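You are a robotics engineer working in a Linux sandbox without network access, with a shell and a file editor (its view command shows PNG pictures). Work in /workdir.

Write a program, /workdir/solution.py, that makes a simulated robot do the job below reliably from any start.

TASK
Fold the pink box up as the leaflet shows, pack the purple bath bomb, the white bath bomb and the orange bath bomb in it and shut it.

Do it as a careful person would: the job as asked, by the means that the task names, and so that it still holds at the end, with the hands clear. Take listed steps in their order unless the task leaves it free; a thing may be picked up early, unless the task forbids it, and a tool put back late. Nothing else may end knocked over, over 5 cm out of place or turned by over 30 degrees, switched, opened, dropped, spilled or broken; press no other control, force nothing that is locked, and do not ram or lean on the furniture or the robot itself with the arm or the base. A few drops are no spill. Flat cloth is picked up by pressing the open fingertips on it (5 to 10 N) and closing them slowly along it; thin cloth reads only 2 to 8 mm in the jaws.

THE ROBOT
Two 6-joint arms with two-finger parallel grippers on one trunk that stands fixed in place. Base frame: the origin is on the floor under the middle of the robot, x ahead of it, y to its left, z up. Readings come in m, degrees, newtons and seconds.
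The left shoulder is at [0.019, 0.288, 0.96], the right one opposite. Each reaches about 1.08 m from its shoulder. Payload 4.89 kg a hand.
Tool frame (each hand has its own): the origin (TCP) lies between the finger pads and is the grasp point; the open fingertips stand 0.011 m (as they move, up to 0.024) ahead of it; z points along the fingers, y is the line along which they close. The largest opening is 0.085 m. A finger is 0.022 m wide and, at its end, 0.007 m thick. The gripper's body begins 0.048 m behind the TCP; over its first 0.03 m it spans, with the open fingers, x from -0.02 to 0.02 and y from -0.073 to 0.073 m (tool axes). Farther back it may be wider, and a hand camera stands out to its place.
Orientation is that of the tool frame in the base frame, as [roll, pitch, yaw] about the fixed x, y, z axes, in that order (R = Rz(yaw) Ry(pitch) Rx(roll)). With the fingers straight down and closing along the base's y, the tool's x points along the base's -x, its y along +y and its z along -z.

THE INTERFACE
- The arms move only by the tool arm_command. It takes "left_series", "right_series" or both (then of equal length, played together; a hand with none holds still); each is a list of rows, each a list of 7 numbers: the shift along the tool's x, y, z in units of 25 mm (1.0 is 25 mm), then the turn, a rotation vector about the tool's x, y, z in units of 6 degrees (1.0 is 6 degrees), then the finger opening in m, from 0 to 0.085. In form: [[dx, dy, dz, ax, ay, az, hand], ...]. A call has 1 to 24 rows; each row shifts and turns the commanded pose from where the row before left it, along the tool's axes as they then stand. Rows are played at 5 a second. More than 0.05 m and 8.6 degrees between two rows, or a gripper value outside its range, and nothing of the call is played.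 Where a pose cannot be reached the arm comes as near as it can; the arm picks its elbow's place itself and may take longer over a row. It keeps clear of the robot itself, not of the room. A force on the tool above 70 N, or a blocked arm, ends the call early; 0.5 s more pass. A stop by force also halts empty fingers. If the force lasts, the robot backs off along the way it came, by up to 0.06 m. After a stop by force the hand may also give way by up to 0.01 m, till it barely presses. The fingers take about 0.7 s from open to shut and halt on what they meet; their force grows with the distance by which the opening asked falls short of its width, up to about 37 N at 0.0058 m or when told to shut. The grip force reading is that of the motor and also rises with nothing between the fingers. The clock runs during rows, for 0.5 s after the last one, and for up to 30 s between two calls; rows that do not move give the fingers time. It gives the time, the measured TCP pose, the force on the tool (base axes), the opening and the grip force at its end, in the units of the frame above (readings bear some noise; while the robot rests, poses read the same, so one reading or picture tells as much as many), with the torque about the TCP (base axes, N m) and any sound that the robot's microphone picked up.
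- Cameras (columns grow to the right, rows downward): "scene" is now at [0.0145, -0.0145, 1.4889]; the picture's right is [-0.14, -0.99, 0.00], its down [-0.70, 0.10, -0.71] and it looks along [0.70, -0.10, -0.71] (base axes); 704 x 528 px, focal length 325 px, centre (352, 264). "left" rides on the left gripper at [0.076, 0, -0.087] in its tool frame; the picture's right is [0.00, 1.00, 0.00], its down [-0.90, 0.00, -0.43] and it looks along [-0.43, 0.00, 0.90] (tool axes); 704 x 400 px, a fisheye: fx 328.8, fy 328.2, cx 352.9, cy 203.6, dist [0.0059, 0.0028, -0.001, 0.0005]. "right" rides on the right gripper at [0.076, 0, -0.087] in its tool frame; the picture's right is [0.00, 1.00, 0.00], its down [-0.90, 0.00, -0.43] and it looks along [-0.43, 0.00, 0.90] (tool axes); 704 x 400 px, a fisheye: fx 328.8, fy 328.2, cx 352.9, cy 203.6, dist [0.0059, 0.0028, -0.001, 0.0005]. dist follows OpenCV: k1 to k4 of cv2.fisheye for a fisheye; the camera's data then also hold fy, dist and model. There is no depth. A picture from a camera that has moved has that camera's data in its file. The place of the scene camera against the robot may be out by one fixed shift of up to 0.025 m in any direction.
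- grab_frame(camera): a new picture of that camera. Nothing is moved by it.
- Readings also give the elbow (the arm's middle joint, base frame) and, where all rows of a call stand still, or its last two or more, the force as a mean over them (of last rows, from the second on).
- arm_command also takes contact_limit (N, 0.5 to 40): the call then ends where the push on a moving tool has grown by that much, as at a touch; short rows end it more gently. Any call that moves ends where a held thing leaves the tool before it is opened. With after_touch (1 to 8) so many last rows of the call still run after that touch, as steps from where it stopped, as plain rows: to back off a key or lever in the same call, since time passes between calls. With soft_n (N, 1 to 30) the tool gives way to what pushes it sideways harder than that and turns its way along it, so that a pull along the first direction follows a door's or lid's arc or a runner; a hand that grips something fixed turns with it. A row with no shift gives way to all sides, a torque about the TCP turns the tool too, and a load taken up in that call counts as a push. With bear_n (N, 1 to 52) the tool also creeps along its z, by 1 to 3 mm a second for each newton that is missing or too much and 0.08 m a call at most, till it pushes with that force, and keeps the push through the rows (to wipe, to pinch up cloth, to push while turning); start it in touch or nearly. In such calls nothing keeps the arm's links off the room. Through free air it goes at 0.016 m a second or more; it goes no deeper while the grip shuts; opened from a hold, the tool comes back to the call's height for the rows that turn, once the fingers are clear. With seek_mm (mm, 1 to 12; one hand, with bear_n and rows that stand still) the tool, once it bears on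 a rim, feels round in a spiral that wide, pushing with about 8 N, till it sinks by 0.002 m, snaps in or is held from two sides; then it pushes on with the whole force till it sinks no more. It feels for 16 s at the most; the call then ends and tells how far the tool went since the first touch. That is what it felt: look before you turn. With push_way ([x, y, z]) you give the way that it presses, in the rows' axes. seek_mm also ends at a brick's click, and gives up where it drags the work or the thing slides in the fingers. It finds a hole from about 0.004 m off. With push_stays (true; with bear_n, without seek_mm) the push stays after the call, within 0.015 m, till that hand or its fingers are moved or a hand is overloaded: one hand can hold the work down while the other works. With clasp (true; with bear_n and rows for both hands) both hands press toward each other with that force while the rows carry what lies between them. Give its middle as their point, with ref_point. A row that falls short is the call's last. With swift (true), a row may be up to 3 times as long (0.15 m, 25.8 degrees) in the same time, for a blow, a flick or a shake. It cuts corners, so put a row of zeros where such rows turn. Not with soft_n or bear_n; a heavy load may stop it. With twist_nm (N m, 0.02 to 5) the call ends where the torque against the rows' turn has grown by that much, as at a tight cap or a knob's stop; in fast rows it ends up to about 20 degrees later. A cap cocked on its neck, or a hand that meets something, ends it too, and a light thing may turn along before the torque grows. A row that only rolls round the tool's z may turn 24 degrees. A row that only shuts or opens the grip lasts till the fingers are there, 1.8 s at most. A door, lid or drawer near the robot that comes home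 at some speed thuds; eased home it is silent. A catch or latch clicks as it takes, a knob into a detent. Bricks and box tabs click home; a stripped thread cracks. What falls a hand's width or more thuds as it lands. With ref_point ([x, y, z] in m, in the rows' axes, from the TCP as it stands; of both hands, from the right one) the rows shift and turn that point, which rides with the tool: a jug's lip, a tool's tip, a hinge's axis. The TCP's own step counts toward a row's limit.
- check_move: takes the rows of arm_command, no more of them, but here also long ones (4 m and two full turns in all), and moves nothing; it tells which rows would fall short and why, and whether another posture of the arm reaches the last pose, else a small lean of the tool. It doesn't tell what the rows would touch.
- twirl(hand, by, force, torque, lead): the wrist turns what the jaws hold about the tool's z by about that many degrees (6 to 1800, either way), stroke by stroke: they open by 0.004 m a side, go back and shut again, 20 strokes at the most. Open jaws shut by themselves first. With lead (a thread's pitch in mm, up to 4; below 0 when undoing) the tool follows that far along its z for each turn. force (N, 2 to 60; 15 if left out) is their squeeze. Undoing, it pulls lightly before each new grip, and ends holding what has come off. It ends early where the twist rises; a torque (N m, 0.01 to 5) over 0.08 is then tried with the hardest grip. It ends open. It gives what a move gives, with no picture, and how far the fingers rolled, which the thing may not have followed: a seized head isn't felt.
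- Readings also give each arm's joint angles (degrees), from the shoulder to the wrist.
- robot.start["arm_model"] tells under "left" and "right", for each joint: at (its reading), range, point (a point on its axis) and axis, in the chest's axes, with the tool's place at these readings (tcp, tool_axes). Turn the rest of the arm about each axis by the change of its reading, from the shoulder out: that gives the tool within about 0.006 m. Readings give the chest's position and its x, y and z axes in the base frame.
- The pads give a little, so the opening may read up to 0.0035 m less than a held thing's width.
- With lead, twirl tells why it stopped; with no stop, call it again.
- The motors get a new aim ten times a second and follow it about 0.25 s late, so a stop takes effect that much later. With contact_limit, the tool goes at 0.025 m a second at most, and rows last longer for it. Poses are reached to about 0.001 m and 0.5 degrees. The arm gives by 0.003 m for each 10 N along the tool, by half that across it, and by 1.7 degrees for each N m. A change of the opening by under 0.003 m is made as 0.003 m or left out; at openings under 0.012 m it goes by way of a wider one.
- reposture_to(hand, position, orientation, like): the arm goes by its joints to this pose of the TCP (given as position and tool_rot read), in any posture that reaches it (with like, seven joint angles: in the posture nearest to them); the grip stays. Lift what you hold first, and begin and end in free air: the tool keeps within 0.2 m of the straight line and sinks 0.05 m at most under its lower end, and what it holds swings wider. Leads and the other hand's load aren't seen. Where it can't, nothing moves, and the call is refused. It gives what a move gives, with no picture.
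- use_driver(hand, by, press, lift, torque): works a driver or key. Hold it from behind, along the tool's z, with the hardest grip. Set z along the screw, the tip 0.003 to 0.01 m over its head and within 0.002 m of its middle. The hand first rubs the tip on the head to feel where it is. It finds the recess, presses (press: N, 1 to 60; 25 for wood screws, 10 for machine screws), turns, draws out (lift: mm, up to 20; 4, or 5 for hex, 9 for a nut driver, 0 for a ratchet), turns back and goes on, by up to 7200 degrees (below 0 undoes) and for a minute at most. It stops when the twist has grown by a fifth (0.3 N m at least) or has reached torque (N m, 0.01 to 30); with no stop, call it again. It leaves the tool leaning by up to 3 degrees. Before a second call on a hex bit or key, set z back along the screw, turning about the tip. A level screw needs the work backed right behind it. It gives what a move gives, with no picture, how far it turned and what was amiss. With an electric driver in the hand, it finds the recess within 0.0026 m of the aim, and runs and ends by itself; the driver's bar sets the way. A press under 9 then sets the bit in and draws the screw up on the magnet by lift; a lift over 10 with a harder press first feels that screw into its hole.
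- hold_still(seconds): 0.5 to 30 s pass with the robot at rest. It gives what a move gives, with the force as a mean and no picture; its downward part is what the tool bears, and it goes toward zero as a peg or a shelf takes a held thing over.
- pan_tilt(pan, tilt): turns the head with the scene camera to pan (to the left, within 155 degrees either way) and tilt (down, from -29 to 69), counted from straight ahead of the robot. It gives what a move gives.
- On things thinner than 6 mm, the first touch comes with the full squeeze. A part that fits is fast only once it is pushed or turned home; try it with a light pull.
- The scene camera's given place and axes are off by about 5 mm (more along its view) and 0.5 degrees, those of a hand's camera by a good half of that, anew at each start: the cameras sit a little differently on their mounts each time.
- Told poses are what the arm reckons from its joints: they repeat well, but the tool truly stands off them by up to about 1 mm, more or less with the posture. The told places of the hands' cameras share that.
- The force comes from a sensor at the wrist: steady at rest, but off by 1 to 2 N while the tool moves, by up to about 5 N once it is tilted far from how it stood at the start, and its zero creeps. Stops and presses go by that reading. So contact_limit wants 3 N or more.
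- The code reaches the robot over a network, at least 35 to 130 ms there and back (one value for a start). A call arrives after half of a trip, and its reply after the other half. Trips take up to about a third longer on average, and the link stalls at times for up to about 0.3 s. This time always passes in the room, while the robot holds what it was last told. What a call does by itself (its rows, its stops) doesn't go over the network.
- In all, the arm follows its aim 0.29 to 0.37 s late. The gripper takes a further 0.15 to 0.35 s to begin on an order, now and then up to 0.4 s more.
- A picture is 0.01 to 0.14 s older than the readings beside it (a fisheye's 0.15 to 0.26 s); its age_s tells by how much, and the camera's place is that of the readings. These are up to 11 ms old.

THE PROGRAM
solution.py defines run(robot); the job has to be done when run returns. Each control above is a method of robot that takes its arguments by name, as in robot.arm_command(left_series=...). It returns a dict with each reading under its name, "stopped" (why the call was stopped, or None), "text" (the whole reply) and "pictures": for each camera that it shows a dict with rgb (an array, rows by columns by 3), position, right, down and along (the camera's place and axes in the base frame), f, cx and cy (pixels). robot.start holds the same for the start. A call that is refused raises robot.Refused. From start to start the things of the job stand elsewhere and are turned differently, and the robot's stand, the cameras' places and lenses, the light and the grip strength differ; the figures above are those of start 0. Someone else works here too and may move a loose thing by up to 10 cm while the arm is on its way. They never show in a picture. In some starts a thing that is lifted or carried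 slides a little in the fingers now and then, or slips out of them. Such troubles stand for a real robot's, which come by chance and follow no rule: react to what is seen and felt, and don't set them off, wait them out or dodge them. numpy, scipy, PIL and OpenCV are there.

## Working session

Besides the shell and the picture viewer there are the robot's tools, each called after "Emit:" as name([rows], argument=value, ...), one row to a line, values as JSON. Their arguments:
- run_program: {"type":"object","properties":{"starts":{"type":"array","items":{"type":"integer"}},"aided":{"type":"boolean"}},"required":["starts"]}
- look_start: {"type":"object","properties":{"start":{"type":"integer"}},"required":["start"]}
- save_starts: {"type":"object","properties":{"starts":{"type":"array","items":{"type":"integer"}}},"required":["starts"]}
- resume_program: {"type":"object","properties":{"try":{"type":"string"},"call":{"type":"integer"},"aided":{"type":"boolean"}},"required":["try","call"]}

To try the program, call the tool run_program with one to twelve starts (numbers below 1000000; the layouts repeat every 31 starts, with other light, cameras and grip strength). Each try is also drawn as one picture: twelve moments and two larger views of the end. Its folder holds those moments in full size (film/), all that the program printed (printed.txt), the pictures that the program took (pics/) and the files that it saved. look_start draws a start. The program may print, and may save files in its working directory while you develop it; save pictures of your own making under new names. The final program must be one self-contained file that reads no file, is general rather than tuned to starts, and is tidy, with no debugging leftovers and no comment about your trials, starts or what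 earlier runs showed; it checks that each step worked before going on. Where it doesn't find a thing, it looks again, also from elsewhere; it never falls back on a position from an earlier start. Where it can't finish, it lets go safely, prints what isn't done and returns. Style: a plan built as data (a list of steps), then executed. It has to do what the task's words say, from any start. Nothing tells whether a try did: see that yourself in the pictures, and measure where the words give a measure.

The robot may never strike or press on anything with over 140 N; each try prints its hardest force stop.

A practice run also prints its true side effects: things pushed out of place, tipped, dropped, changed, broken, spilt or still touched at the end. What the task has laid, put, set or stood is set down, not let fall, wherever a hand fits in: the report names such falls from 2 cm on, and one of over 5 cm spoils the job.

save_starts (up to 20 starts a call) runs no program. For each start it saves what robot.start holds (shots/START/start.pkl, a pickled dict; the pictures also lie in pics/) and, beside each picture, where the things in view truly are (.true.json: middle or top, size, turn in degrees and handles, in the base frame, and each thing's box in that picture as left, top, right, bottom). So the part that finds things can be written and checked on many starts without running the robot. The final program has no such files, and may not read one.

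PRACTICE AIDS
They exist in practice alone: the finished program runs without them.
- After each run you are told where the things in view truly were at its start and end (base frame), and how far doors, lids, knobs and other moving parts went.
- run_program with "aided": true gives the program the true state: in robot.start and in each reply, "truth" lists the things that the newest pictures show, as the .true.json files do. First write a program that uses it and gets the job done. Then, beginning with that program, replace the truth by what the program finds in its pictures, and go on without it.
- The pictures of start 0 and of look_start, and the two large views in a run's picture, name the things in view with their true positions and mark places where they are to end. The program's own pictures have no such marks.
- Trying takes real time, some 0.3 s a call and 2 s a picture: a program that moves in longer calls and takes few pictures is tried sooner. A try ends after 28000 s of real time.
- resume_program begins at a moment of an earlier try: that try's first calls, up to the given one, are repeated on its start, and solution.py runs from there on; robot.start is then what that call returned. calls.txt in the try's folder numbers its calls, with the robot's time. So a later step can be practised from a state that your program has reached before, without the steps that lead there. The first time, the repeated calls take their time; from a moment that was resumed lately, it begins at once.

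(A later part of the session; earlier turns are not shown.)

Emit:
run_program(starts=[101,102,103,104,105,106,107,108,109,110,111,112], aided=true)

```text
start 101: the program ran to its end; ended at 720 s after 280 calls; force stops 0; side effects: none; picture: runs/066_start101/film.png
truly, at the start (base frame, m): pink box middle [0.728, 0.19, 0.741], turned -44.0 degrees; purple bath bomb middle [0.543, 0.004, 0.75], turned -113.0 degrees; pink box inside top [0.73, 0.191, 0.743], turned -44.0 degrees; white bath bomb middle [0.524, -0.122, 0.751], turned 129.0 degrees; orange bath bomb middle [0.658, -0.095, 0.75], turned 0.0 degrees; pink box left side middle [0.651, 0.264, 0.741], turned to -0.0 degrees (shut 90.0, open 0.0); pink box left back ear middle [0.729, 0.344, 0.741], turned to 0.0 degrees (shut 90.0, open 0.0); pink box left front ear middle [0.573, 0.183, 0.741], turned to -0.0 degrees (shut 90.0, open 0.0); pink box left lid wing middle [0.814, 0.417, 0.741], turned to 0.0 degrees (shut 90.0, open 0.0); pink box back wall middle [0.807, 0.27, 0.741], turned to -0.0 degrees (shut 90.0, open 0.0); pink box inner wall middle [0.61, 0.068, 0.741], turned to -0.0 degrees (shut 90.0, open 0.0); pink box front wall middle [0.65, 0.109, 0.741], turned to -0.0 degrees (shut 90.0, open 0.0); pink box lid middle [0.881, 0.347, 0.741], turned to 0.0 degrees (shut 90.0, open 0.0); pink box wall top middle [0.63, 0.088, 0.741], turned to -0.0 degrees (shut 90.0, open 0.0); pink box right front ear middle [0.727, 0.034, 0.741], turned to -0.0 degrees (shut 90.0, open 0.0)
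truly, at the end (base frame, m): pink box inside top [0.722, 0.005, 0.743], turned -15.0 degrees; pink box wall top middle [0.7, -0.078, 0.793], turned to 81.2 degrees (shut 90.0, open 0.0); pink box left back ear middle [0.691, 0.097, 0.767], turned to 89.8 degrees (shut 90.0, open 0.0)
truly, parts that move: pink box left side turns from 90 (shut) to 0 (open) degrees: -0 at the start, -0 to 149.6 on the way, 89.5 at the end; pink box left back ear turns from 90 (shut) to 0 (open) degrees: 0 at the start, -40 to 152.1 on the way, 89.8 at the end; pink box left front ear turns from 90 (shut) to 0 (open) degrees: -0 at the start, -40 to 156.5 on the way, 89.6 at the end; pink box left lid wing turns from 90 (shut) to 0 (open) degrees: 0 at the start, 0 to 101.2 on the way, 87.9 at the end; pink box back wall turns from 90 (shut) to 0 (open) degrees: -0 at the start, -0.7 to 90.5 on the way, 90.5 at the end; pink box inner wall turns from 90 (shut) to 0 (open) degrees: -0 at the start, -0 to 135.9 on the way, 97.9 at the end; pink box front wall turns from 90 (shut) to 0 (open) degrees: -0 at the start, -0.7 to 90.6 on the way, 89.5 at the end; pink box lid turns from 90 (shut) to 0 (open) degrees: 0 at the start, -0.5 to 92.2 on the way, 92.2 at the end
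The box is folded, packed and shut.

start 102: the program ran to its end; ended at 713 s after 277 calls; force stops 0; side effects: none; picture: runs/066_start102/film.png
truly, at the start (base frame, m): pink box middle [0.763, 0.135, 0.741], turned -2.0 degrees; purple bath bomb middle [0.791, -0.183, 0.75], turned -126.0 degrees; pink box inside top [0.763, 0.137, 0.743], turned -2.0 degrees; white bath bomb middle [0.922, -0.153, 0.751], turned 119.0 degrees; orange bath bomb middle [0.956, 0.01, 0.75], turned 85.0 degrees; pink box left back ear middle [0.66, 0.251, 0.741], turned to 0.0 degrees (shut 90.0, open 0.0); pink box left lid wing middle [0.675, 0.362, 0.741], turned to 0.0 degrees (shut 90.0, open 0.0); pink box back wall middle [0.767, 0.248, 0.741], turned to -0.0 degrees (shut 90.0, open 0.0); pink box lid middle [0.771, 0.354, 0.741], turned to 0.0 degrees (shut 90.0, open 0.0); pink box left side middle [0.656, 0.14, 0.741], turned to -0.0 degrees (shut 90.0, open 0.0); pink box lid flap middle [0.776, 0.457, 0.741], turned to 0.0 degrees (shut 90.0, open 0.0); pink box right back ear middle [0.874, 0.243, 0.741], turned to 0.0 degrees (shut 90.0, open 0.0); pink box right lid wing middle [0.868, 0.354, 0.741], turned to 0.0 degrees (shut 90.0, open 0.0); pink box right side middle [0.87, 0.131, 0.741], turned to -0.0 degrees (shut 90.0, open 0.0); pink box left front ear middle [0.651, 0.027, 0.741], turned to -0.0 degrees (shut 90.0, open 0.0); pink box front wall middle [0.758, 0.023, 0.741], turned to -0.0 degrees (shut 90.0, open 0.0)
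truly, at the end (base frame, m): pink box inside top [0.729, 0.109, 0.743], turned 1.0 degrees; pink box left back ear middle [0.674, 0.189, 0.767], turned to 89.9 degrees (shut 90.0, open 0.0); pink box back wall middle [0.727, 0.193, 0.767], turned to 90.4 degrees (shut 90.0, open 0.0); pink box left lid wing middle [0.651, 0.107, 0.769], turned to 87.9 degrees (shut 90.0, open 0.0); pink box left side middle [0.647, 0.105, 0.767], turned to 89.5 degrees (shut 90.0, open 0.0); pink box lid middle [0.729, 0.112, 0.789], turned to 92.1 degrees (shut 90.0, open 0.0)
truly, parts that move: pink box left back ear turns from 90 (shut) to 0 (open) degrees: 0 at the start, -45.7 to 152.6 on the way, 89.9 at the end; pink box left lid wing turns from 90 (shut) to 0 (open) degrees: 0 at the start, 0 to 102 on the way, 87.9 at the end; pink box back wall turns from 90 (shut) to 0 (open) degrees: -0 at the start, -1.5 to 90.5 on the way, 90.4 at the end; pink box lid turns from 90 (shut) to 0 (open) degrees: 0 at the start, -0.4 to 92.1 on the way, 92.1 at the end; pink box left side turns from 90 (shut) to 0 (open) degrees: -0 at the start, -0 to 151.1 on the way, 89.5 at the end; pink box lid flap turns from 90 (shut) to 0 (open) degrees: 0 at the start, 0 to 165.9 on the way, 99.3 at the end; pink box right back ear turns from 90 (shut) to 0 (open) degrees: 0 at the start, -27.9 to 149.7 on the way, 89.9 at the end; pink box right lid wing turns from 90 (shut) to 0 (open) degrees: 0 at the start, 0 to 154.3 on the way, 91.4 at the end
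The box is folded, packed and shut.

start 103: the program ran to its end; ended at 671 s after 270 calls; force stops 0; side effects: none; picture: runs/066_start103/film.png
truly, at the start (base frame, m): pink box middle [0.724, 0.169, 0.741], turned 12.0 degrees; purple bath bomb middle [0.798, -0.347, 0.75], turned -81.0 degrees; pink box inside top [0.724, 0.17, 0.743], turned 12.0 degrees; white bath bomb middle [0.812, -0.123, 0.751], turned -112.0 degrees; orange bath bomb middle [1.031, -0.076, 0.75], turned 29.0 degrees; pink box left back ear middle [0.597, 0.256, 0.741], turned to 0.0 degrees (shut 90.0, open 0.0); pink box back wall middle [0.701, 0.278, 0.741], turned to -0.0 degrees (shut 90.0, open 0.0); pink box left lid wing middle [0.584, 0.367, 0.741], turned to 0.0 degrees (shut 90.0, open 0.0); pink box left side middle [0.619, 0.147, 0.741], turned to -0.0 degrees (shut 90.0, open 0.0); pink box lid middle [0.68, 0.383, 0.741], turned to 0.0 degrees (shut 90.0, open 0.0); pink box right back ear middle [0.806, 0.3, 0.741], turned to 0.0 degrees (shut 90.0, open 0.0); pink box right lid wing middle [0.774, 0.406, 0.741], turned to 0.0 degrees (shut 90.0, open 0.0); pink box lid flap middle [0.659, 0.483, 0.741], turned to 0.0 degrees (shut 90.0, open 0.0); pink box right side middle [0.829, 0.19, 0.741], turned to -0.0 degrees (shut 90.0, open 0.0); pink box left front ear middle [0.642, 0.037, 0.741], turned to -0.0 degrees (shut 90.0, open 0.0); pink box front wall middle [0.747, 0.059, 0.741], turned to -0.0 degrees (shut 90.0, open 0.0)
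truly, at the end (base frame, m): pink box inside top [0.695, 0.15, 0.743], turned 5.0 degrees; pink box left back ear middle [0.635, 0.227, 0.767], turned to 89.9 degrees (shut 90.0, open 0.0); pink box back wall middle [0.688, 0.235, 0.767], turned to 90.4 degrees (shut 90.0, open 0.0); pink box lid middle [0.695, 0.153, 0.789], turned to 92.2 degrees (shut 90.0, open 0.0); pink box left lid wing middle [0.617, 0.144, 0.769], turned to 87.9 degrees (shut 90.0, open 0.0); pink box left side middle [0.614, 0.142, 0.767], turned to 89.5 degrees (shut 90.0, open 0.0); pink box right side middle [0.776, 0.155, 0.767], turned to 89.8 degrees (shut 90.0, open 0.0); pink box wall top middle [0.702, 0.065, 0.793], turned to 81.2 degrees (shut 90.0, open 0.0); pink box lid flap middle [0.701, 0.077, 0.765], turned to 100.1 degrees (shut 90.0, open 0.0)
truly, parts that move: pink box left back ear turns from 90 (shut) to 0 (open) degrees: 0 at the start, -30.5 to 151.7 on the way, 89.9 at the end; pink box back wall turns from 90 (shut) to 0 (open) degrees: -0 at the start, -0.2 to 90.5 on the way, 90.4 at the end; pink box left lid wing turns from 90 (shut) to 0 (open) degrees: 0 at the start, 0 to 103.8 on the way, 87.9 at the end; pink box left side turns from 90 (shut) to 0 (open) degrees: -0 at the start, -0 to 147.4 on the way, 89.5 at the end; pink box lid turns from 90 (shut) to 0 (open) degrees: 0 at the start, -0.4 to 92.2 on the way, 92.2 at the end; pink box right back ear turns from 90 (shut) to 0 (open) degrees: 0 at the start, -27.9 to 146.5 on the way, 89.9 at the end; pink box right lid wing turns from 90 (shut) to 0 (open) degrees: 0 at the start, 0 to 156 on the way, 92.9 at the end; pink box lid flap turns from 90 (shut) to 0 (open) degrees: 0 at the start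, 0 to 167.6 on the way, 100.1 at the end
The box is folded, packed and shut.

start 104: the program ran to its end; ended at 701 s after 270 calls; force stops 0; side effects: none; picture: runs/066_start104/film.png
truly, at the start (base frame, m): pink box middle [0.748, 0.088, 0.741], turned -6.0 degrees; purple bath bomb middle [0.782, -0.209, 0.75], turned -96.0 degrees; pink box inside top [0.748, 0.09, 0.743], turned -6.0 degrees; white bath bomb middle [0.961, -0.151, 0.751], turned 79.0 degrees; orange bath bomb middle [0.663, -0.204, 0.75], turned -48.0 degrees; pink box left side middle [0.641, 0.1, 0.741], turned to -0.0 degrees (shut 90.0, open 0.0); pink box left back ear middle [0.653, 0.211, 0.741], turned to 0.0 degrees (shut 90.0, open 0.0); pink box left front ear middle [0.629, -0.012, 0.741], turned to -0.0 degrees (shut 90.0, open 0.0); pink box left lid wing middle [0.676, 0.32, 0.741], turned to 0.0 degrees (shut 90.0, open 0.0); pink box back wall middle [0.76, 0.2, 0.741], turned to -0.0 degrees (shut 90.0, open 0.0); pink box front wall middle [0.736, -0.024, 0.741], turned to -0.0 degrees (shut 90.0, open 0.0); pink box lid middle [0.771, 0.306, 0.741], turned to 0.0 degrees (shut 90.0, open 0.0); pink box wall top middle [0.733, -0.052, 0.741], turned to -0.0 degrees (shut 90.0, open 0.0); pink box inner wall middle [0.729, -0.081, 0.741], turned to -0.0 degrees (shut 90.0, open 0.0); pink box right side middle [0.854, 0.077, 0.741], turned to -0.0 degrees (shut 90.0, open 0.0); pink box right back ear middle [0.866, 0.188, 0.741], turned to 0.0 degrees (shut 90.0, open 0.0)
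truly, at the end (base frame, m): pink box inside top [0.69, 0.113, 0.743], turned -2.0 degrees; pink box left back ear middle [0.639, 0.196, 0.767], turned to 89.9 degrees (shut 90.0, open 0.0); pink box back wall middle [0.692, 0.198, 0.767], turned to 90.4 degrees (shut 90.0, open 0.0); pink box left lid wing middle [0.612, 0.116, 0.769], turned to 87.9 degrees (shut 90.0, open 0.0); pink box lid middle [0.69, 0.116, 0.789], turned to 92.2 degrees (shut 90.0, open 0.0); pink box left side middle [0.608, 0.114, 0.767], turned to 89.5 degrees (shut 90.0, open 0.0)
truly, parts that move: pink box left side turns from 90 (shut) to 0 (open) degrees: -0 at the start, -0 to 151.6 on the way, 89.5 at the end; pink box left back ear turns from 90 (shut) to 0 (open) degrees: 0 at the start, -47.9 to 151.6 on the way, 89.9 at the end; pink box left front ear turns from 90 (shut) to 0 (open) degrees: -0 at the start, -48 to 155.4 on the way, 89.6 at the end; pink box left lid wing turns from 90 (shut) to 0 (open) degrees: 0 at the start, 0 to 104.4 on the way, 87.9 at the end; pink box back wall turns from 90 (shut) to 0 (open) degrees: -0 at the start, -0.2 to 90.5 on the way, 90.4 at the end; pink box front wall turns from 90 (shut) to 0 (open) degrees: -0 at the start, -0.3 to 90.6 on the way, 89.5 at the end; pink box lid turns from 90 (shut) to 0 (open) degrees: 0 at the start, -0.5 to 92.2 on the way, 92.2 at the end; pink box wall top turns from 90 (shut) to 0 (open) degrees: -0 at the start, -0.3 to 82.8 on the way, 81.3 at the end
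The box is folded, packed and shut.

start 105: the program ran to its end; ended at 696 s after 282 calls; force stops 0; side effects: none; picture: runs/066_start105/film.png
truly, at the start (base frame, m): pink box middle [0.818, 0.075, 0.741], turned 4.0 degrees; purple bath bomb middle [0.703, -0.2, 0.75], turned 158.0 degrees; pink box inside top [0.818, 0.077, 0.743], turned 4.0 degrees; white bath bomb middle [0.9, -0.245, 0.751], turned -12.0 degrees; orange bath bomb middle [0.946, -0.171, 0.75], turned -176.0 degrees; pink box left back ear middle [0.704, 0.18, 0.741], turned to 0.0 degrees (shut 90.0, open 0.0); pink box left lid wing middle [0.707, 0.291, 0.741], turned to 0.0 degrees (shut 90.0, open 0.0); pink box back wall middle [0.81, 0.187, 0.741], turned to -0.0 degrees (shut 90.0, open 0.0); pink box left side middle [0.711, 0.068, 0.741], turned to -0.0 degrees (shut 90.0, open 0.0); pink box lid middle [0.804, 0.294, 0.741], turned to 0.0 degrees (shut 90.0, open 0.0); pink box lid flap middle [0.797, 0.396, 0.741], turned to 0.0 degrees (shut 90.0, open 0.0); pink box right lid wing middle [0.9, 0.303, 0.741], turned to 0.0 degrees (shut 90.0, open 0.0); pink box right back ear middle [0.917, 0.193, 0.741], turned to 0.0 degrees (shut 90.0, open 0.0); pink box left front ear middle [0.718, -0.044, 0.741], turned to -0.0 degrees (shut 90.0, open 0.0); pink box right side middle [0.925, 0.082, 0.741], turned to -0.0 degrees (shut 90.0, open 0.0); pink box front wall middle [0.825, -0.037, 0.741], turned to -0.0 degrees (shut 90.0, open 0.0)
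truly, at the end (base frame, m): pink box inside top [0.752, 0.074, 0.743], turned 1.0 degrees; pink box left back ear middle [0.697, 0.154, 0.767], turned to 89.8 degrees (shut 90.0, open 0.0); pink box back wall middle [0.75, 0.159, 0.767], turned to 90.3 degrees (shut 90.0, open 0.0)
truly, parts that move: pink box left back ear turns from 90 (shut) to 0 (open) degrees: 0 at the start, -40.2 to 151.8 on the way, 89.8 at the end; pink box left lid wing turns from 90 (shut) to 0 (open) degrees: 0 at the start, 0 to 102.7 on the way, 87.9 at the end; pink box back wall turns from 90 (shut) to 0 (open) degrees: -0 at the start, -0.2 to 90.5 on the way, 90.3 at the end; pink box left side turns from 90 (shut) to 0 (open) degrees: -0 at the start, -0 to 149.7 on the way, 89.5 at the end; pink box lid turns from 90 (shut) to 0 (open) degrees: 0 at the start, -0.4 to 92.2 on the way, 92.2 at the end; pink box lid flap turns from 90 (shut) to 0 (open) degrees: 0 at the start, 0 to 164.3 on the way, 98 at the end; pink box right lid wing turns from 90 (shut) to 0 (open) degrees: 0 at the start, 0 to 156.1 on the way, 93 at the end; pink box right back ear turns from 90 (shut) to 0 (open) degrees: 0 at the start, -27.9 to 147.6 on the way, 85.5 at the end
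The box is folded, packed and shut.

start 106: the program ran to its end; ended at 645 s after 257 calls; force stops 0; side effects: none; picture: runs/066_start106/film.png
truly, at the start (base frame, m): pink box middle [0.751, 0.161, 0.741], turned -12.0 degrees; purple bath bomb middle [0.733, -0.116, 0.75], turned 61.0 degrees; pink box inside top [0.752, 0.162, 0.743], turned -12.0 degrees; white bath bomb middle [0.822, -0.1, 0.751], turned -15.0 degrees; orange bath bomb middle [0.917, -0.19, 0.75], turned 178.0 degrees; pink box left back ear middle [0.671, 0.293, 0.741], turned to 0.0 degrees (shut 90.0, open 0.0); pink box left side middle [0.647, 0.184, 0.741], turned to -0.0 degrees (shut 90.0, open 0.0); pink box left lid wing middle [0.705, 0.399, 0.741], turned to 0.0 degrees (shut 90.0, open 0.0); pink box back wall middle [0.776, 0.27, 0.741], turned to -0.0 degrees (shut 90.0, open 0.0); pink box left front ear middle [0.622, 0.074, 0.741], turned to -0.0 degrees (shut 90.0, open 0.0); pink box lid middle [0.799, 0.375, 0.741], turned to 0.0 degrees (shut 90.0, open 0.0); pink box front wall middle [0.727, 0.051, 0.741], turned to -0.0 degrees (shut 90.0, open 0.0); pink box lid flap middle [0.821, 0.475, 0.741], turned to 0.0 degrees (shut 90.0, open 0.0); pink box wall top middle [0.721, 0.023, 0.741], turned to -0.0 degrees (shut 90.0, open 0.0); pink box right back ear middle [0.88, 0.247, 0.741], turned to 0.0 degrees (shut 90.0, open 0.0); pink box right lid wing middle [0.894, 0.357, 0.741], turned to 0.0 degrees (shut 90.0, open 0.0)
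truly, at the end (base frame, m): pink box inside top [0.731, 0.09, 0.743], turned 0.0 degrees; pink box left back ear middle [0.678, 0.172, 0.767], turned to 89.8 degrees (shut 90.0, open 0.0); pink box back wall middle [0.731, 0.175, 0.767], turned to 90.3 degrees (shut 90.0, open 0.0); pink box left lid wing middle [0.653, 0.091, 0.769], turned to 87.9 degrees (shut 90.0, open 0.0); pink box left side middle [0.649, 0.088, 0.767], turned to 89.5 degrees (shut 90.0, open 0.0); pink box lid middle [0.731, 0.093, 0.789], turned to 92.2 degrees (shut 90.0, open 0.0)
truly, parts that move: pink box left back ear turns from 90 (shut) to 0 (open) degrees: 0 at the start, -38.1 to 151.1 on the way, 89.8 at the end; pink box left side turns from 90 (shut) to 0 (open) degrees: -0 at the start, -0 to 149.1 on the way, 89.5 at the end; pink box left lid wing turns from 90 (shut) to 0 (open) degrees: 0 at the start, 0 to 102.8 on the way, 87.9 at the end; pink box back wall turns from 90 (shut) to 0 (open) degrees: -0 at the start, -0.4 to 90.5 on the way, 90.3 at the end; pink box left front ear turns from 90 (shut) to 0 (open) degrees: -0 at the start, -38.1 to 156.8 on the way, 89.6 at the end; pink box lid turns from 90 (shut) to 0 (open) degrees: 0 at the start, -0.4 to 92.2 on the way, 92.2 at the end; pink box front wall turns from 90 (shut) to 0 (open) degrees: -0 at the start, -0.2 to 90.6 on the way, 89.5 at the end; pink box lid flap turns from 90 (shut) to 0 (open) degrees: 0 at the start, 0 to 165.4 on the way, 98.9 at the end
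The box is folded, packed and shut.

start 107: the program ran to its end; ended at 730 s after 307 calls; force stops 0; side effects: none; picture: runs/066_start107/film.png
truly, at the start (base frame, m): pink box middle [0.794, 0.028, 0.741], turned -11.0 degrees; purple bath bomb middle [0.94, -0.248, 0.75], turned -114.0 degrees; pink box inside top [0.794, 0.029, 0.743], turned -11.0 degrees; white bath bomb middle [0.837, -0.309, 0.751], turned -56.0 degrees; orange bath bomb middle [0.992, -0.067, 0.75], turned 179.0 degrees; pink box left back ear middle [0.71, 0.158, 0.741], turned to 0.0 degrees (shut 90.0, open 0.0); pink box left lid wing middle [0.742, 0.265, 0.741], turned to 0.0 degrees (shut 90.0, open 0.0); pink box left side middle [0.689, 0.048, 0.741], turned to -0.0 degrees (shut 90.0, open 0.0); pink box back wall middle [0.815, 0.138, 0.741], turned to -0.0 degrees (shut 90.0, open 0.0); pink box lid middle [0.836, 0.243, 0.741], turned to 0.0 degrees (shut 90.0, open 0.0); pink box left front ear middle [0.667, -0.062, 0.741], turned to -0.0 degrees (shut 90.0, open 0.0); pink box lid flap middle [0.856, 0.343, 0.741], turned to 0.0 degrees (shut 90.0, open 0.0); pink box inner wall middle [0.761, -0.139, 0.741], turned to -0.0 degrees (shut 90.0, open 0.0); pink box wall top middle [0.767, -0.111, 0.741], turned to -0.0 degrees (shut 90.0, open 0.0); pink box front wall middle [0.772, -0.083, 0.741], turned to -0.0 degrees (shut 90.0, open 0.0); pink box right back ear middle [0.92, 0.117, 0.741], turned to 0.0 degrees (shut 90.0, open 0.0)
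truly, at the end (base frame, m): pink box middle [0.741, 0.043, 0.741], turned -1.0 degrees; pink box inside top [0.742, 0.045, 0.743], turned -1.0 degrees; pink box left back ear middle [0.689, 0.127, 0.767], turned to 89.8 degrees (shut 90.0, open 0.0)
truly, parts that move: pink box left back ear turns from 90 (shut) to 0 (open) degrees: 0 at the start, -35.5 to 152.9 on the way, 89.8 at the end; pink box left lid wing turns from 90 (shut) to 0 (open) degrees: 0 at the start, 0 to 102.4 on the way, 87.9 at the end; pink box left side turns from 90 (shut) to 0 (open) degrees: -0 at the start, -0 to 148.5 on the way, 89.5 at the end; pink box back wall turns from 90 (shut) to 0 (open) degrees: -0 at the start, -0.2 to 90.5 on the way, 90.5 at the end; pink box lid turns from 90 (shut) to 0 (open) degrees: 0 at the start, -0.4 to 92.2 on the way, 92.2 at the end; pink box left front ear turns from 90 (shut) to 0 (open) degrees: -0 at the start, -35.5 to 156.9 on the way, 89.6 at the end; pink box lid flap turns from 90 (shut) to 0 (open) degrees: 0 at the start, 0 to 164.4 on the way, 98.2 at the end; pink box inner wall turns from 90 (shut) to 0 (open) degrees: -0 at the start, -0 to 135.7 on the way, 98.2 at the end
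The box is folded, packed and shut.

start 108: the program ran to its end; ended at 702 s after 284 calls; force stops 0; side effects: none; picture: runs/066_start108/film.png
truly, at the start (base frame, m): pink box middle [0.744, 0.109, 0.741], turned 15.0 degrees; purple bath bomb middle [0.743, -0.152, 0.75], turned 74.0 degrees; pink box inside top [0.744, 0.111, 0.743], turned 15.0 degrees; white bath bomb middle [0.938, -0.202, 0.751], turned 56.0 degrees; orange bath bomb middle [0.987, -0.1, 0.75], turned 127.0 degrees; pink box lid middle [0.689, 0.322, 0.741], turned to -0.0 degrees (shut 90.0, open 0.0); pink box back wall middle [0.716, 0.218, 0.741], turned to -0.0 degrees (shut 90.0, open 0.0); pink box right lid wing middle [0.782, 0.349, 0.741], turned to 0.0 degrees (shut 90.0, open 0.0); pink box right back ear middle [0.819, 0.245, 0.741], turned to 0.0 degrees (shut 90.0, open 0.0); pink box left lid wing middle [0.594, 0.3, 0.741], turned to 0.0 degrees (shut 90.0, open 0.0); pink box left back ear middle [0.612, 0.191, 0.741], turned to 0.0 degrees (shut 90.0, open 0.0); pink box lid flap middle [0.663, 0.421, 0.741], turned to 0.0 degrees (shut 90.0, open 0.0); pink box right side middle [0.848, 0.137, 0.741], turned to -0.0 degrees (shut 90.0, open 0.0); pink box left side middle [0.641, 0.082, 0.741], turned to -0.0 degrees (shut 90.0, open 0.0); pink box front wall middle [0.773, 0.001, 0.741], turned to -0.0 degrees (shut 90.0, open 0.0); pink box left front ear middle [0.669, -0.026, 0.741], turned to -0.0 degrees (shut 90.0, open 0.0)
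truly, at the end (base frame, m): pink box inside top [0.739, 0.089, 0.743], turned 1.0 degrees; pink box left back ear middle [0.684, 0.17, 0.767], turned to 89.8 degrees (shut 90.0, open 0.0); pink box back wall middle [0.737, 0.174, 0.767], turned to 90.3 degrees (shut 90.0, open 0.0); pink box left lid wing middle [0.661, 0.088, 0.769], turned to 87.9 degrees (shut 90.0, open 0.0); pink box left side middle [0.657, 0.086, 0.767], turned to 89.5 degrees (shut 90.0, open 0.0); pink box lid middle [0.739, 0.092, 0.789], turned to 92.2 degrees (shut 90.0, open 0.0)
truly, parts that move: pink box lid turns from 90 (shut) to 0 (open) degrees: -0 at the start, -0.4 to 92.2 on the way, 92.2 at the end; pink box back wall turns from 90 (shut) to 0 (open) degrees: -0 at the start, -0.2 to 90.5 on the way, 90.3 at the end; pink box right lid wing turns from 90 (shut) to 0 (open) degrees: 0 at the start, 0 to 154.3 on the way, 91.8 at the end; pink box right back ear turns from 90 (shut) to 0 (open) degrees: 0 at the start, -27.9 to 147.9 on the way, 89.8 at the end; pink box left lid wing turns from 90 (shut) to 0 (open) degrees: 0 at the start, 0 to 103.3 on the way, 87.9 at the end; pink box left back ear turns from 90 (shut) to 0 (open) degrees: 0 at the start, -32.8 to 153.4 on the way, 89.8 at the end; pink box lid flap turns from 90 (shut) to 0 (open) degrees: 0 at the start, 0 to 166.5 on the way, 99.5 at the end; pink box right side turns from 90 (shut) to 0 (open) degrees: -0 at the start, -0 to 146.5 on the way, 90 at the end
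The box is folded, packed and shut.

start 109: the program ran to its end; ended at 677 s after 265 calls; force stops 0; side effects: none; picture: runs/066_start109/film.png
truly, at the start (base frame, m): pink box middle [0.816, 0.159, 0.741], turned -7.0 degrees; purple bath bomb middle [0.677, -0.168, 0.75], turned -170.0 degrees; pink box inside top [0.817, 0.161, 0.743], turned -7.0 degrees; white bath bomb middle [0.764, -0.14, 0.751], turned 59.0 degrees; orange bath bomb middle [0.943, -0.099, 0.75], turned -33.0 degrees; pink box left lid wing middle [0.748, 0.392, 0.741], turned to 0.0 degrees (shut 90.0, open 0.0); pink box left back ear middle [0.724, 0.284, 0.741], turned to 0.0 degrees (shut 90.0, open 0.0); pink box lid middle [0.843, 0.377, 0.741], turned to 0.0 degrees (shut 90.0, open 0.0); pink box back wall middle [0.83, 0.271, 0.741], turned to -0.0 degrees (shut 90.0, open 0.0); pink box left side middle [0.71, 0.173, 0.741], turned to -0.0 degrees (shut 90.0, open 0.0); pink box lid flap middle [0.856, 0.479, 0.741], turned to 0.0 degrees (shut 90.0, open 0.0); pink box inner wall middle [0.795, -0.009, 0.741], turned to -0.0 degrees (shut 90.0, open 0.0); pink box right lid wing middle [0.94, 0.368, 0.741], turned to 0.0 degrees (shut 90.0, open 0.0); pink box wall top middle [0.799, 0.019, 0.741], turned to -0.0 degrees (shut 90.0, open 0.0); pink box right back ear middle [0.936, 0.257, 0.741], turned to 0.0 degrees (shut 90.0, open 0.0); pink box left front ear middle [0.696, 0.061, 0.741], turned to -0.0 degrees (shut 90.0, open 0.0)
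truly, at the end (base frame, m): pink box inside top [0.728, 0.126, 0.743], turned -1.0 degrees; pink box left back ear middle [0.675, 0.208, 0.767], turned to 90.0 degrees (shut 90.0, open 0.0); pink box back wall middle [0.728, 0.211, 0.767], turned to 90.4 degrees (shut 90.0, open 0.0); pink box left lid wing middle [0.65, 0.127, 0.769], turned to 87.9 degrees (shut 90.0, open 0.0); pink box left side middle [0.646, 0.125, 0.767], turned to 89.5 degrees (shut 90.0, open 0.0); pink box lid middle [0.728, 0.129, 0.789], turned to 92.1 degrees (shut 90.0, open 0.0)
truly, parts that move: pink box left lid wing turns from 90 (shut) to 0 (open) degrees: 0 at the start, 0 to 101.6 on the way, 87.9 at the end; pink box left back ear turns from 90 (shut) to 0 (open) degrees: 0 at the start, -37.2 to 151.4 on the way, 90 at the end; pink box lid turns from 90 (shut) to 0 (open) degrees: 0 at the start, -0.4 to 92.1 on the way, 92.1 at the end; pink box back wall turns from 90 (shut) to 0 (open) degrees: -0 at the start, -0.2 to 90.5 on the way, 90.4 at the end; pink box left side turns from 90 (shut) to 0 (open) degrees: -0 at the start, -0 to 148.9 on the way, 89.5 at the end; pink box lid flap turns from 90 (shut) to 0 (open) degrees: 0 at the start, 0 to 165.7 on the way, 99.1 at the end; pink box inner wall turns from 90 (shut) to 0 (open) degrees: -0 at the start, -0 to 133.3 on the way, 99.2 at the end; pink box right lid wing turns from 90 (shut) to 0 (open) degrees: 0 at the start, 0 to 155.9 on the way, 92.9 at the end
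The box is folded, packed and shut.

start 110: the program ran to its end; ended at 879 s after 373 calls; force stops 0; side effects: none; picture: runs/066_start110/film.png
truly, at the start (base frame, m): pink box middle [0.78, 0.194, 0.741], turned -30.0 degrees; purple bath bomb middle [0.668, -0.111, 0.75], turned 120.0 degrees; pink box inside top [0.781, 0.196, 0.743], turned -30.0 degrees; white bath bomb middle [0.815, -0.081, 0.751], turned -9.0 degrees; orange bath bomb middle [0.579, -0.035, 0.75], turned 62.0 degrees; pink box left back ear middle [0.744, 0.345, 0.741], turned to 0.0 degrees (shut 90.0, open 0.0); pink box left side middle [0.688, 0.248, 0.741], turned to 0.0 degrees (shut 90.0, open 0.0); pink box back wall middle [0.837, 0.291, 0.741], turned to -0.0 degrees (shut 90.0, open 0.0); pink box left lid wing middle [0.809, 0.435, 0.741], turned to 0.0 degrees (shut 90.0, open 0.0); pink box left front ear middle [0.631, 0.151, 0.741], turned to -0.0 degrees (shut 90.0, open 0.0); pink box lid middle [0.891, 0.384, 0.741], turned to -0.0 degrees (shut 90.0, open 0.0); pink box front wall middle [0.723, 0.097, 0.741], turned to -0.0 degrees (shut 90.0, open 0.0); pink box right back ear middle [0.929, 0.237, 0.741], turned to 0.0 degrees (shut 90.0, open 0.0); pink box right side middle [0.873, 0.14, 0.741], turned to -0.0 degrees (shut 90.0, open 0.0); pink box wall top middle [0.709, 0.072, 0.741], turned to -0.0 degrees (shut 90.0, open 0.0); pink box inner wall middle [0.694, 0.048, 0.741], turned to -0.0 degrees (shut 90.0, open 0.0)
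truly, at the end (base frame, m): pink box inside top [0.62, 0.06, 0.743], turned -40.0 degrees; pink box left lid wing middle [0.561, 0.111, 0.769], turned to 87.9 degrees (shut 90.0, open 0.0); pink box left side middle [0.557, 0.112, 0.767], turned to 89.5 degrees (shut 90.0, open 0.0); pink box back wall middle [0.675, 0.125, 0.767], turned to 90.4 degrees (shut 90.0, open 0.0); pink box lid middle [0.622, 0.063, 0.789], turned to 92.1 degrees (shut 90.0, open 0.0)
truly, parts that move: pink box left back ear turns from 90 (shut) to 0 (open) degrees: 0 at the start, -30.9 to 153.6 on the way, 89.9 at the end; pink box left side turns from 90 (shut) to 0 (open) degrees: 0 at the start, 0 to 147.5 on the way, 89.5 at the end; pink box back wall turns from 90 (shut) to 0 (open) degrees: -0 at the start, -2.5 to 90.5 on the way, 90.4 at the end; pink box left lid wing turns from 90 (shut) to 0 (open) degrees: 0 at the start, 0 to 102.5 on the way, 87.9 at the end; pink box left front ear turns from 90 (shut) to 0 (open) degrees: -0 at the start, -31 to 157.5 on the way, 89.6 at the end; pink box lid turns from 90 (shut) to 0 (open) degrees: -0 at the start, -0.5 to 92.2 on the way, 92.1 at the end; pink box front wall turns from 90 (shut) to 0 (open) degrees: -0 at the start, -0.6 to 90.6 on the way, 89.5 at the end; pink box right back ear turns from 90 (shut) to 0 (open) degrees: 0 at the start, -28.2 to 148.3 on the way, 85.8 at the end
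The box is folded, packed and shut.

start 111: the program ran to its end; ended at 687 s after 286 calls; force stops 0; side effects: none; picture: runs/066_start111/film.png
truly, at the start (base frame, m): pink box middle [0.772, 0.1, 0.741], turned -11.0 degrees; purple bath bomb middle [0.935, -0.133, 0.75], turned 13.0 degrees; pink box inside top [0.772, 0.102, 0.743], turned -11.0 degrees; white bath bomb middle [0.68, -0.22, 0.751], turned -55.0 degrees; orange bath bomb middle [0.778, -0.24, 0.75], turned -51.0 degrees; pink box left back ear middle [0.689, 0.231, 0.741], turned to 0.0 degrees (shut 90.0, open 0.0); pink box back wall middle [0.794, 0.21, 0.741], turned to -0.0 degrees (shut 90.0, open 0.0); pink box left side middle [0.667, 0.121, 0.741], turned to -0.0 degrees (shut 90.0, open 0.0); pink box left lid wing middle [0.721, 0.337, 0.741], turned to 0.0 degrees (shut 90.0, open 0.0); pink box lid middle [0.815, 0.315, 0.741], turned to 0.0 degrees (shut 90.0, open 0.0); pink box right back ear middle [0.899, 0.189, 0.741], turned to 0.0 degrees (shut 90.0, open 0.0); pink box left front ear middle [0.645, 0.011, 0.741], turned to -0.0 degrees (shut 90.0, open 0.0); pink box right lid wing middle [0.911, 0.299, 0.741], turned to 0.0 degrees (shut 90.0, open 0.0); pink box lid flap middle [0.835, 0.415, 0.741], turned to 0.0 degrees (shut 90.0, open 0.0); pink box right side middle [0.877, 0.079, 0.741], turned to -0.0 degrees (shut 90.0, open 0.0); pink box inner wall middle [0.739, -0.066, 0.741], turned to -0.0 degrees (shut 90.0, open 0.0)
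truly, at the end (base frame, m): pink box inside top [0.734, 0.034, 0.743], turned 0.0 degrees; pink box back wall middle [0.734, 0.119, 0.767], turned to 90.3 degrees (shut 90.0, open 0.0)
truly, parts that move: pink box left back ear turns from 90 (shut) to 0 (open) degrees: 0 at the start, -31.9 to 152.2 on the way, 89.9 at the end; pink box back wall turns from 90 (shut) to 0 (open) degrees: -0 at the start, -0.2 to 90.5 on the way, 90.3 at the end; pink box left side turns from 90 (shut) to 0 (open) degrees: -0 at the start, -0 to 147.7 on the way, 89.5 at the end; pink box left lid wing turns from 90 (shut) to 0 (open) degrees: 0 at the start, 0 to 103 on the way, 87.9 at the end; pink box lid turns from 90 (shut) to 0 (open) degrees: 0 at the start, -0.4 to 92.2 on the way, 92.2 at the end; pink box right back ear turns from 90 (shut) to 0 (open) degrees: 0 at the start, -27.9 to 148.1 on the way, 85.6 at the end; pink box left front ear turns from 90 (shut) to 0 (open) degrees: -0 at the start, -31.9 to 156.3 on the way, 89.6 at the end; pink box right lid wing turns from 90 (shut) to 0 (open) degrees: 0 at the start, 0 to 153.3 on the way, 91.3 at the end
The box is folded, packed and shut.

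start 112: the program ran to its end; ended at 699 s after 287 calls; force stops 0; side effects: none; picture: runs/066_start112/film.png
truly, at the start (base frame, m): pink box middle [0.783, 0.106, 0.741], turned -33.0 degrees; purple bath bomb middle [0.814, -0.211, 0.75], turned -100.0 degrees; pink box inside top [0.784, 0.107, 0.743], turned -33.0 degrees; white bath bomb middle [0.953, -0.046, 0.751], turned -176.0 degrees; orange bath bomb middle [0.964, 0.025, 0.75], turned 163.0 degrees; pink box left side middle [0.694, 0.165, 0.741], turned to -0.0 degrees (shut 90.0, open 0.0); pink box left front ear middle [0.632, 0.071, 0.741], turned to -0.0 degrees (shut 90.0, open 0.0); pink box left back ear middle [0.755, 0.258, 0.741], turned to 0.0 degrees (shut 90.0, open 0.0); pink box front wall middle [0.721, 0.012, 0.741], turned to -0.0 degrees (shut 90.0, open 0.0); pink box back wall middle [0.845, 0.199, 0.741], turned to -0.0 degrees (shut 90.0, open 0.0); pink box wall top middle [0.705, -0.012, 0.741], turned to -0.0 degrees (shut 90.0, open 0.0); pink box inner wall middle [0.69, -0.036, 0.741], turned to -0.0 degrees (shut 90.0, open 0.0); pink box left lid wing middle [0.825, 0.345, 0.741], turned to 0.0 degrees (shut 90.0, open 0.0); pink box right side middle [0.872, 0.047, 0.741], turned to -0.0 degrees (shut 90.0, open 0.0); pink box right front ear middle [0.81, -0.047, 0.741], turned to -0.0 degrees (shut 90.0, open 0.0); pink box lid middle [0.904, 0.289, 0.741], turned to 0.0 degrees (shut 90.0, open 0.0)
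truly, at the end (base frame, m): pink box middle [0.735, 0.102, 0.741], turned -6.0 degrees; pink box inside top [0.736, 0.103, 0.743], turned -6.0 degrees; pink box left back ear middle [0.692, 0.19, 0.767], turned to 89.9 degrees (shut 90.0, open 0.0); pink box back wall middle [0.745, 0.188, 0.767], turned to 90.4 degrees (shut 90.0, open 0.0); pink box left lid wing middle [0.658, 0.113, 0.769], turned to 87.9 degrees (shut 90.0, open 0.0); pink box left side middle [0.654, 0.111, 0.767], turned to 89.5 degrees (shut 90.0, open 0.0); pink box lid middle [0.736, 0.106, 0.789], turned to 92.2 degrees (shut 90.0, open 0.0)
truly, parts that move: pink box left side turns from 90 (shut) to 0 (open) degrees: -0 at the start, -0 to 148.9 on the way, 89.5 at the end; pink box left front ear turns from 90 (shut) to 0 (open) degrees: -0 at the start, -37.3 to 156.1 on the way, 89.6 at the end; pink box left back ear turns from 90 (shut) to 0 (open) degrees: 0 at the start, -37.3 to 153.4 on the way, 89.9 at the end; pink box front wall turns from 90 (shut) to 0 (open) degrees: -0 at the start, -0.5 to 90.6 on the way, 89.5 at the end; pink box back wall turns from 90 (shut) to 0 (open) degrees: -0 at the start, -2.3 to 90.5 on the way, 90.4 at the end; pink box wall top turns from 90 (shut) to 0 (open) degrees: -0 at the start, -0.3 to 82.5 on the way, 80.9 at the end; pink box inner wall turns from 90 (shut) to 0 (open) degrees: -0 at the start, -0 to 137.1 on the way, 98.1 at the end; pink box left lid wing turns from 90 (shut) to 0 (open) degrees: 0 at the start, 0 to 98.7 on the way, 87.9 at the end
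The box is folded, packed and shut.
```

```bash
cd /workdir && ./sm 66 | grep -v "slide to" | grep -v "== end" | grep -v "(call 2[0-9])  \* see left BAD" | cut -c1-150
```

```text
#### 066_start101 The box is folded, packed and shut.
   9  (call 132)  * drag to [0.7236 0.0061 0.7393] -14.8
   10 (call 171) !! Retry the far wing slipped off the finger
#### 066_start102 The box is folded, packed and shut.
   14 (call 211) !! Trouble a pose is out of reach
#### 066_start103 The box is folded, packed and shut.
#### 066_start104 The box is folded, packed and shut.
#### 066_start105 The box is folded, packed and shut.
#### 066_start106 The box is folded, packed and shut.
   9  (call 127)  * drag to [0.7332 0.0909 0.7396] 0.0
#### 066_start107 The box is folded, packed and shut.
   9  (call 153) !! Retry the near wing slipped off the finger
   10 (call 187) !! Retry the far wing slipped off the finger
#### 066_start108 The box is folded, packed and shut.
   9  (call 123)  * drag to [0.7382 0.0864 0.7404] 0.5
   10 (call 152) !! Retry the far wing slipped off the finger
   14 (call 215) !! Trouble the fingers missed the orange bath bomb
#### 066_start109 The box is folded, packed and shut.
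#### 066_start110 The box is folded, packed and shut.
   9  (call 201) !! Trouble the orange bath bomb slipped out
   9  (call 226)  * drag to [0.6211 0.0598 0.7404] -40.0
   10 (call 263) !! Retry the far wing slipped off the finger
#### 066_start111 The box is folded, packed and shut.
   13 (call 217)  * drag to [0.7338 0.0334 0.7395] 0.0
#### 066_start112 The box is folded, packed and shut.
```

View /workdir/runs/066_start110/film.png

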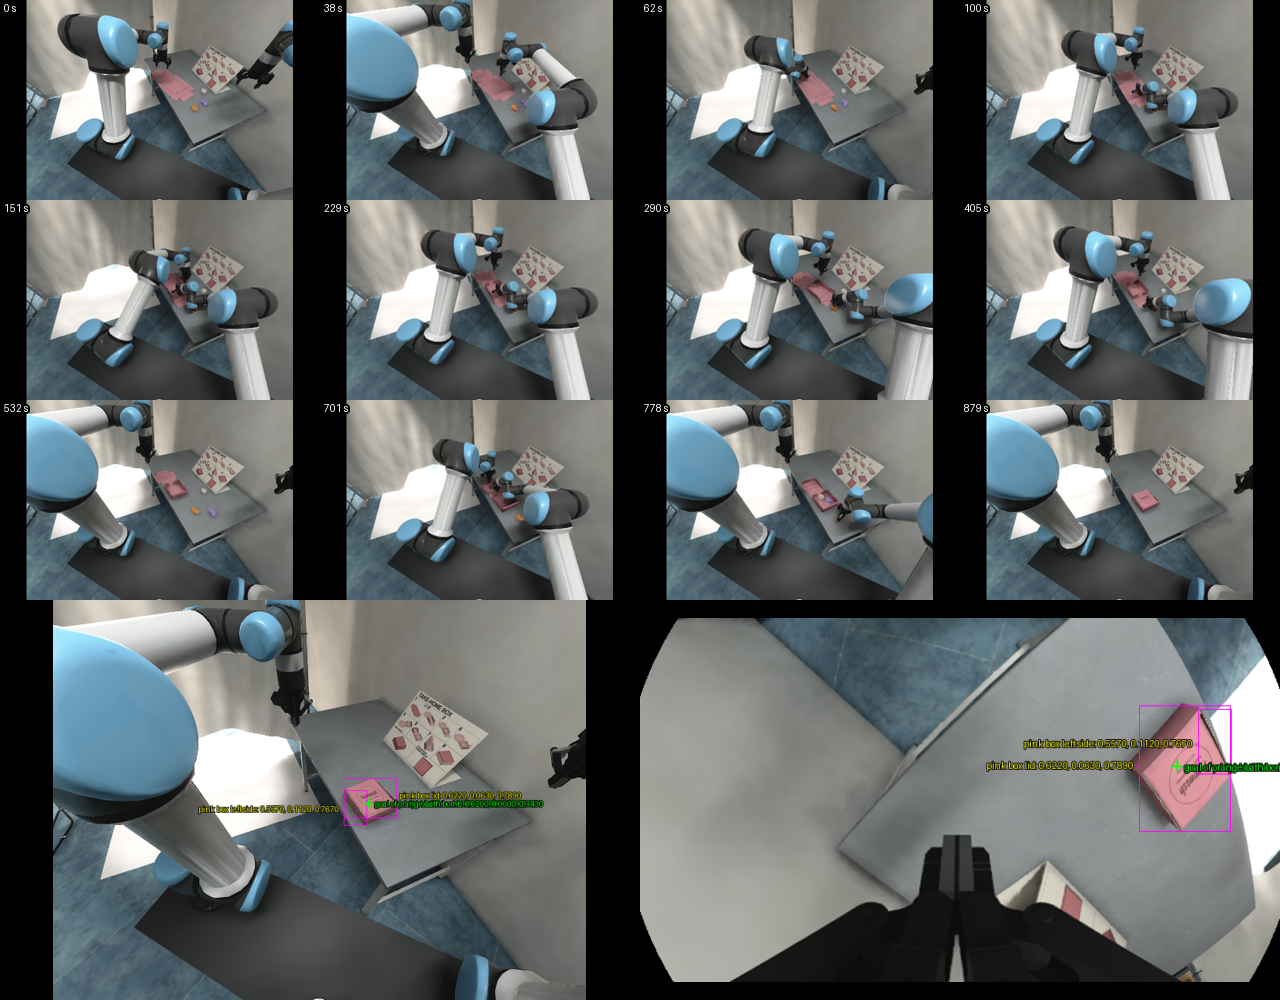

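```bash
cd /workdir && ./lg 066_start110 200 228 | cut -c1-210; ./lg 066_start102 211 222 | cut -c1-330; ./lg 066_start108 215 232 | cut -c1-170
```

```text
#### /workdir/runs/066_start110
  200 486s view<look r[10.3 -110.6 181.7] F[-0.2 0.9 -0.5] g0 box[-0.6 -2.3]-0.1
 * see right ok mis0.000 @(0.723,0.179,0.7404,-44.6) err[0.2 0.6 0.4]0.10 ns:90 fs:90 nbe:88 nfe:89 fbe:85/86 ffe:89 FW:89 wt:82 iw:97 cpu0.5
 * bombs p[166 -237]e[7 5] w[246 -118]e[-0 3] o[48 -252]e[0 1]
== 9 crease the near wing (call 201, real 564s)
  202 490s travel<park r[259.8 -498.6 352.0] F[-0.0 -0.7 -0.1] g0
  203 494s travel<park l[-243.4 13.2 348.6] F[0.4 0.9 -0.6] g0
  204 498s view<find r[174.4 -213.5 113.4] F[0.1 0.2 -0.2] g0
 * bombs p[167 -241]e[4 1] w[246 -118]e[-0 3] o[50 -254]e[1 -2]
 * pick purple az60 lean0 w50
  206 500s travel<pick r[171.0 -235.2 35.7] F[-0.3 0.4 -0.4] g61
  207 501s pick<set_aside r[170.9 -235.4 5.5] F[-0.8 0.4 -0.4] g61
  208 504s pick<set_aside r[171.0 -235.3 3.8] F[0.0 0.4 -0.1] g50
 * carry to [167.3 -340.6 0.0] az102
  209 506s carry<set_aside r[167.6 -340.9 42.7] F[-0.7 0.3 -0.5] g50
  210 508s touch_down<set_down l[-242.9 14.0 348.6] F[0.4 0.8 0.3] g0 r[167.9 -340.5 4.0] F[-0.4 0.4 0.0] g50  TOUCH2r
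  211 510s set_down<set_aside r[167.9 -340.6 6.1] F[-0.4 0.3 -0.3] g60
  212 512s set_down<set_aside r[167.5 -340.9 36.2] F[-0.9 -0.1 -0.1] g60
  213 514s travel<park r[262.4 -497.5 351.6] F[-0.8 0.5 -0.4] g0
  214 518s view<find r[52.6 -230.9 112.6] F[0.4 0.4 -1.0] g0
 * bombs p[162 -347]e[5 1] w[246 -118]e[-0 3] o[48 -255]e[-1 -1]
 * pick orange az70 lean0 w43
  216 520s travel<pick r[48.1 -255.1 35.9] F[-0.8 0.5 -0.4] g54
  217 522s pick<set_aside r[48.0 -255.1 6.0] F[-0.6 1.0 0.1] g54
  218 524s pick<set_aside r[47.9 -255.1 4.2] F[0.1 -0.4 -0.5] g43
 * carry to [40.0 -353.8 0.0] az114
  219 525s carry<set_aside l[-243.1 14.1 348.6] F[0.6 0.7 0.0] g0 r[42.4 -324.0 40.6] F[0.0 0.8 -0.6] g24  stopped in row 5 (right hand): the held thing left the tool
  220 526s carry<set_aside l[-243.0 14.0 348.6] F[0.4 1.0 0.0] g0
  221 527s carry<set_aside r[39.8 -354.3 40.3] F[0.3 1.0 -0.6] g0
!! Trouble the orange bath bomb slipped out
 * recover
  222 529s set_down<withdraw r[40.1 -353.9 70.3] F[-0.6 0.5 -0.8] g0
  223 532s travel<park r[262.7 -498.3 351.2] F[-0.3 0.9 -1.4] g0
 * bombs p[163 -348]e[4 -1] w[252 -119]e[4 -2] o[40 -282]e[-2 -2]
  225 535s view<look l[11.3 49.7 181.8] F[-0.1 0.8 0.4] g0
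 * see left ok mis0.000 @(0.721,0.180,0.7404,-44.7) err[-0.5 0.7 0.4]-0.19 ns:90 fs:90 nbe:88 nfe:89 fbe:86 ffe:89 FW:91/90 wt:82 iw:97 cpu0.5
 * bombs p[165 -348]e[4 -1] w[254 -118]e[4 -2] o[41 -276]e[2 3]
== 9 crease the near wing (call 226, real 615s)
  227 538s travel<park l[-241.6 14.6 350.2] F[0.4 1.4 0.1] g0
  228 541s view<find r[46.2 -251.1 112.2] F[-0.4 0.1 -0.1] g0
 * bombs p[163 -345]e[5 3] w[254 -118]e[4 -2] o[42 -281]e[-1 -2]
 * pick orange az70 lean0 w43
#### /workdir/runs/066_start102
== 14 pack the orange bath bomb (call 211, real 663s)
  212 558s view<find r[209.6 -113.1 114.2] F[-1.1 -0.2 -0.8] g0
 * bombs p[32 -3]e[-8 -1] w[-1 56]e[-2 -0] o[223 -105]e[-2 -1]
  214 560s view<find r[208.8 -111.4 115.0] F[-1.1 -0.6 -1.2] g0
 * bombs p[32 -3]e[-8 -1] w[-1 56]e[-2 -0] o[224 -105]e[-2 -0]
 * pick orange az260 lean-38 w42
  216 562s travel<pick r[208.4 -109.8 104.0] F[-1.1 0.2 -0.5] g53  right hand out of reach, approached as far as the arm can: row 5 (row 5: joint 3 at its end (1 is at the shoulder); short by 0.002 m and 3.0 degrees)
!! Trouble a pose is out of reach
 * recover
  217 566s travel<park r[-179.2 -464.9 312.9] F[-0.2 0.1 -0.9] g0
 * bombs p[32 -3]e[-8 -1] w[-1 56]e[-2 -0] o[225 -105]e[-1 -0]
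  219 570s view<look l[9.7 49.9 182.6] F[-0.3 0.1 -0.2] g0
 * see left ok mis0.000 @(0.727,0.107,0.7393,1.5) err[-0.6 -0.3 -0.7]0.12 ns:90 fs:90 nw:46 fw:91/92 flap:101 nbe:90/89 nfe:89 fbe:87 ffe:89 FW:90 wt:82 iw:97 cpu0.5
== 14 pack the orange bath bomb (call 220, real 687s)
  221 573s travel<park l[-159.3 258.3 313.7] F[-0.2 0.2 -0.4] g0
  222 577s view<find r[211.5 -109.6 113.6] F[-1.1 -0.6 -1.0] g0
 * bombs p[32 -3]e[-8 -3] w[-1 56]e[-2 -2] o[224 -103]e[-2 -1]
#### /workdir/runs/066_start108
== 14 pack the orange bath bomb (call 215, real 674s)
  216 548s view<find r[228.2 -200.2 114.2] F[0.1 1.0 -1.0] g0
 * bombs p[40 -14]e[4 2] w[-1 56]e[-1 -1] o[245 -194]e[-1 -0]
  218 550s view<find r[229.8 -199.0 114.3] F[-0.4 0.8 -0.6] g0
 * bombs p[40 -14]e[4 2] w[-1 56]e[-1 -1] o[245 -194]e[-1 0]
 * pick orange az-30 lean28 w45
  220 552s travel<pick r[248.6 -195.4 40.7] F[0.7 0.4 0.8] g56
  221 554s pick<set_aside r[248.5 -195.5 11.0] F[0.4 0.4 1.2] g56
  222 557s pick<set_aside r[250.5 -197.1 7.4] F[-0.3 0.7 0.4] g0
  223 559s pick<set_aside r[248.8 -196.1 11.2] F[-0.3 0.8 0.3] g56
!! Trouble the fingers missed the orange bath bomb
 * recover
  224 563s travel<park r[-186.8 -444.9 302.1] F[-0.2 0.8 -1.1] g0
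 * bombs p[40 -14]e[4 2] w[-1 56]e[-1 -1] o[275 -257]e[2 1]
  226 567s view<look l[9.7 49.9 182.0] F[0.4 0.2 0.3] g0
 * see left ok mis0.000 @(0.737,0.088,0.7404,1.2) err[-0.2 0.1 0.4]0.14 ns:90 fs:90 nw:45 fw:91 flap:101 nbe:89 nfe:89 fbe:86 ffe:89 FW:90 wt:82 iw:97 cpu0.5
== 14 pack the orange bath bomb (call 227, real 698s)
  228 570s travel<park l[-172.0 275.2 301.9] F[0.4 -0.3 0.4] g0
  229 574s view<find r[260.6 -261.5 114.5] F[-0.2 0.9 -0.2] g0
 * bombs p[40 -14]e[4 0] w[-1 56]e[-1 -2] o[273 -256]e[-1 1]
  231 575s view<find r[257.5 -259.7 114.3] F[-0.9 0.7 -0.5] g0
 * bombs p[40 -14]e[4 0] w[-1 56]e[-1 -2] o[273 -256]e[-1 1]
 * pick orange az40 lean28 w61
```

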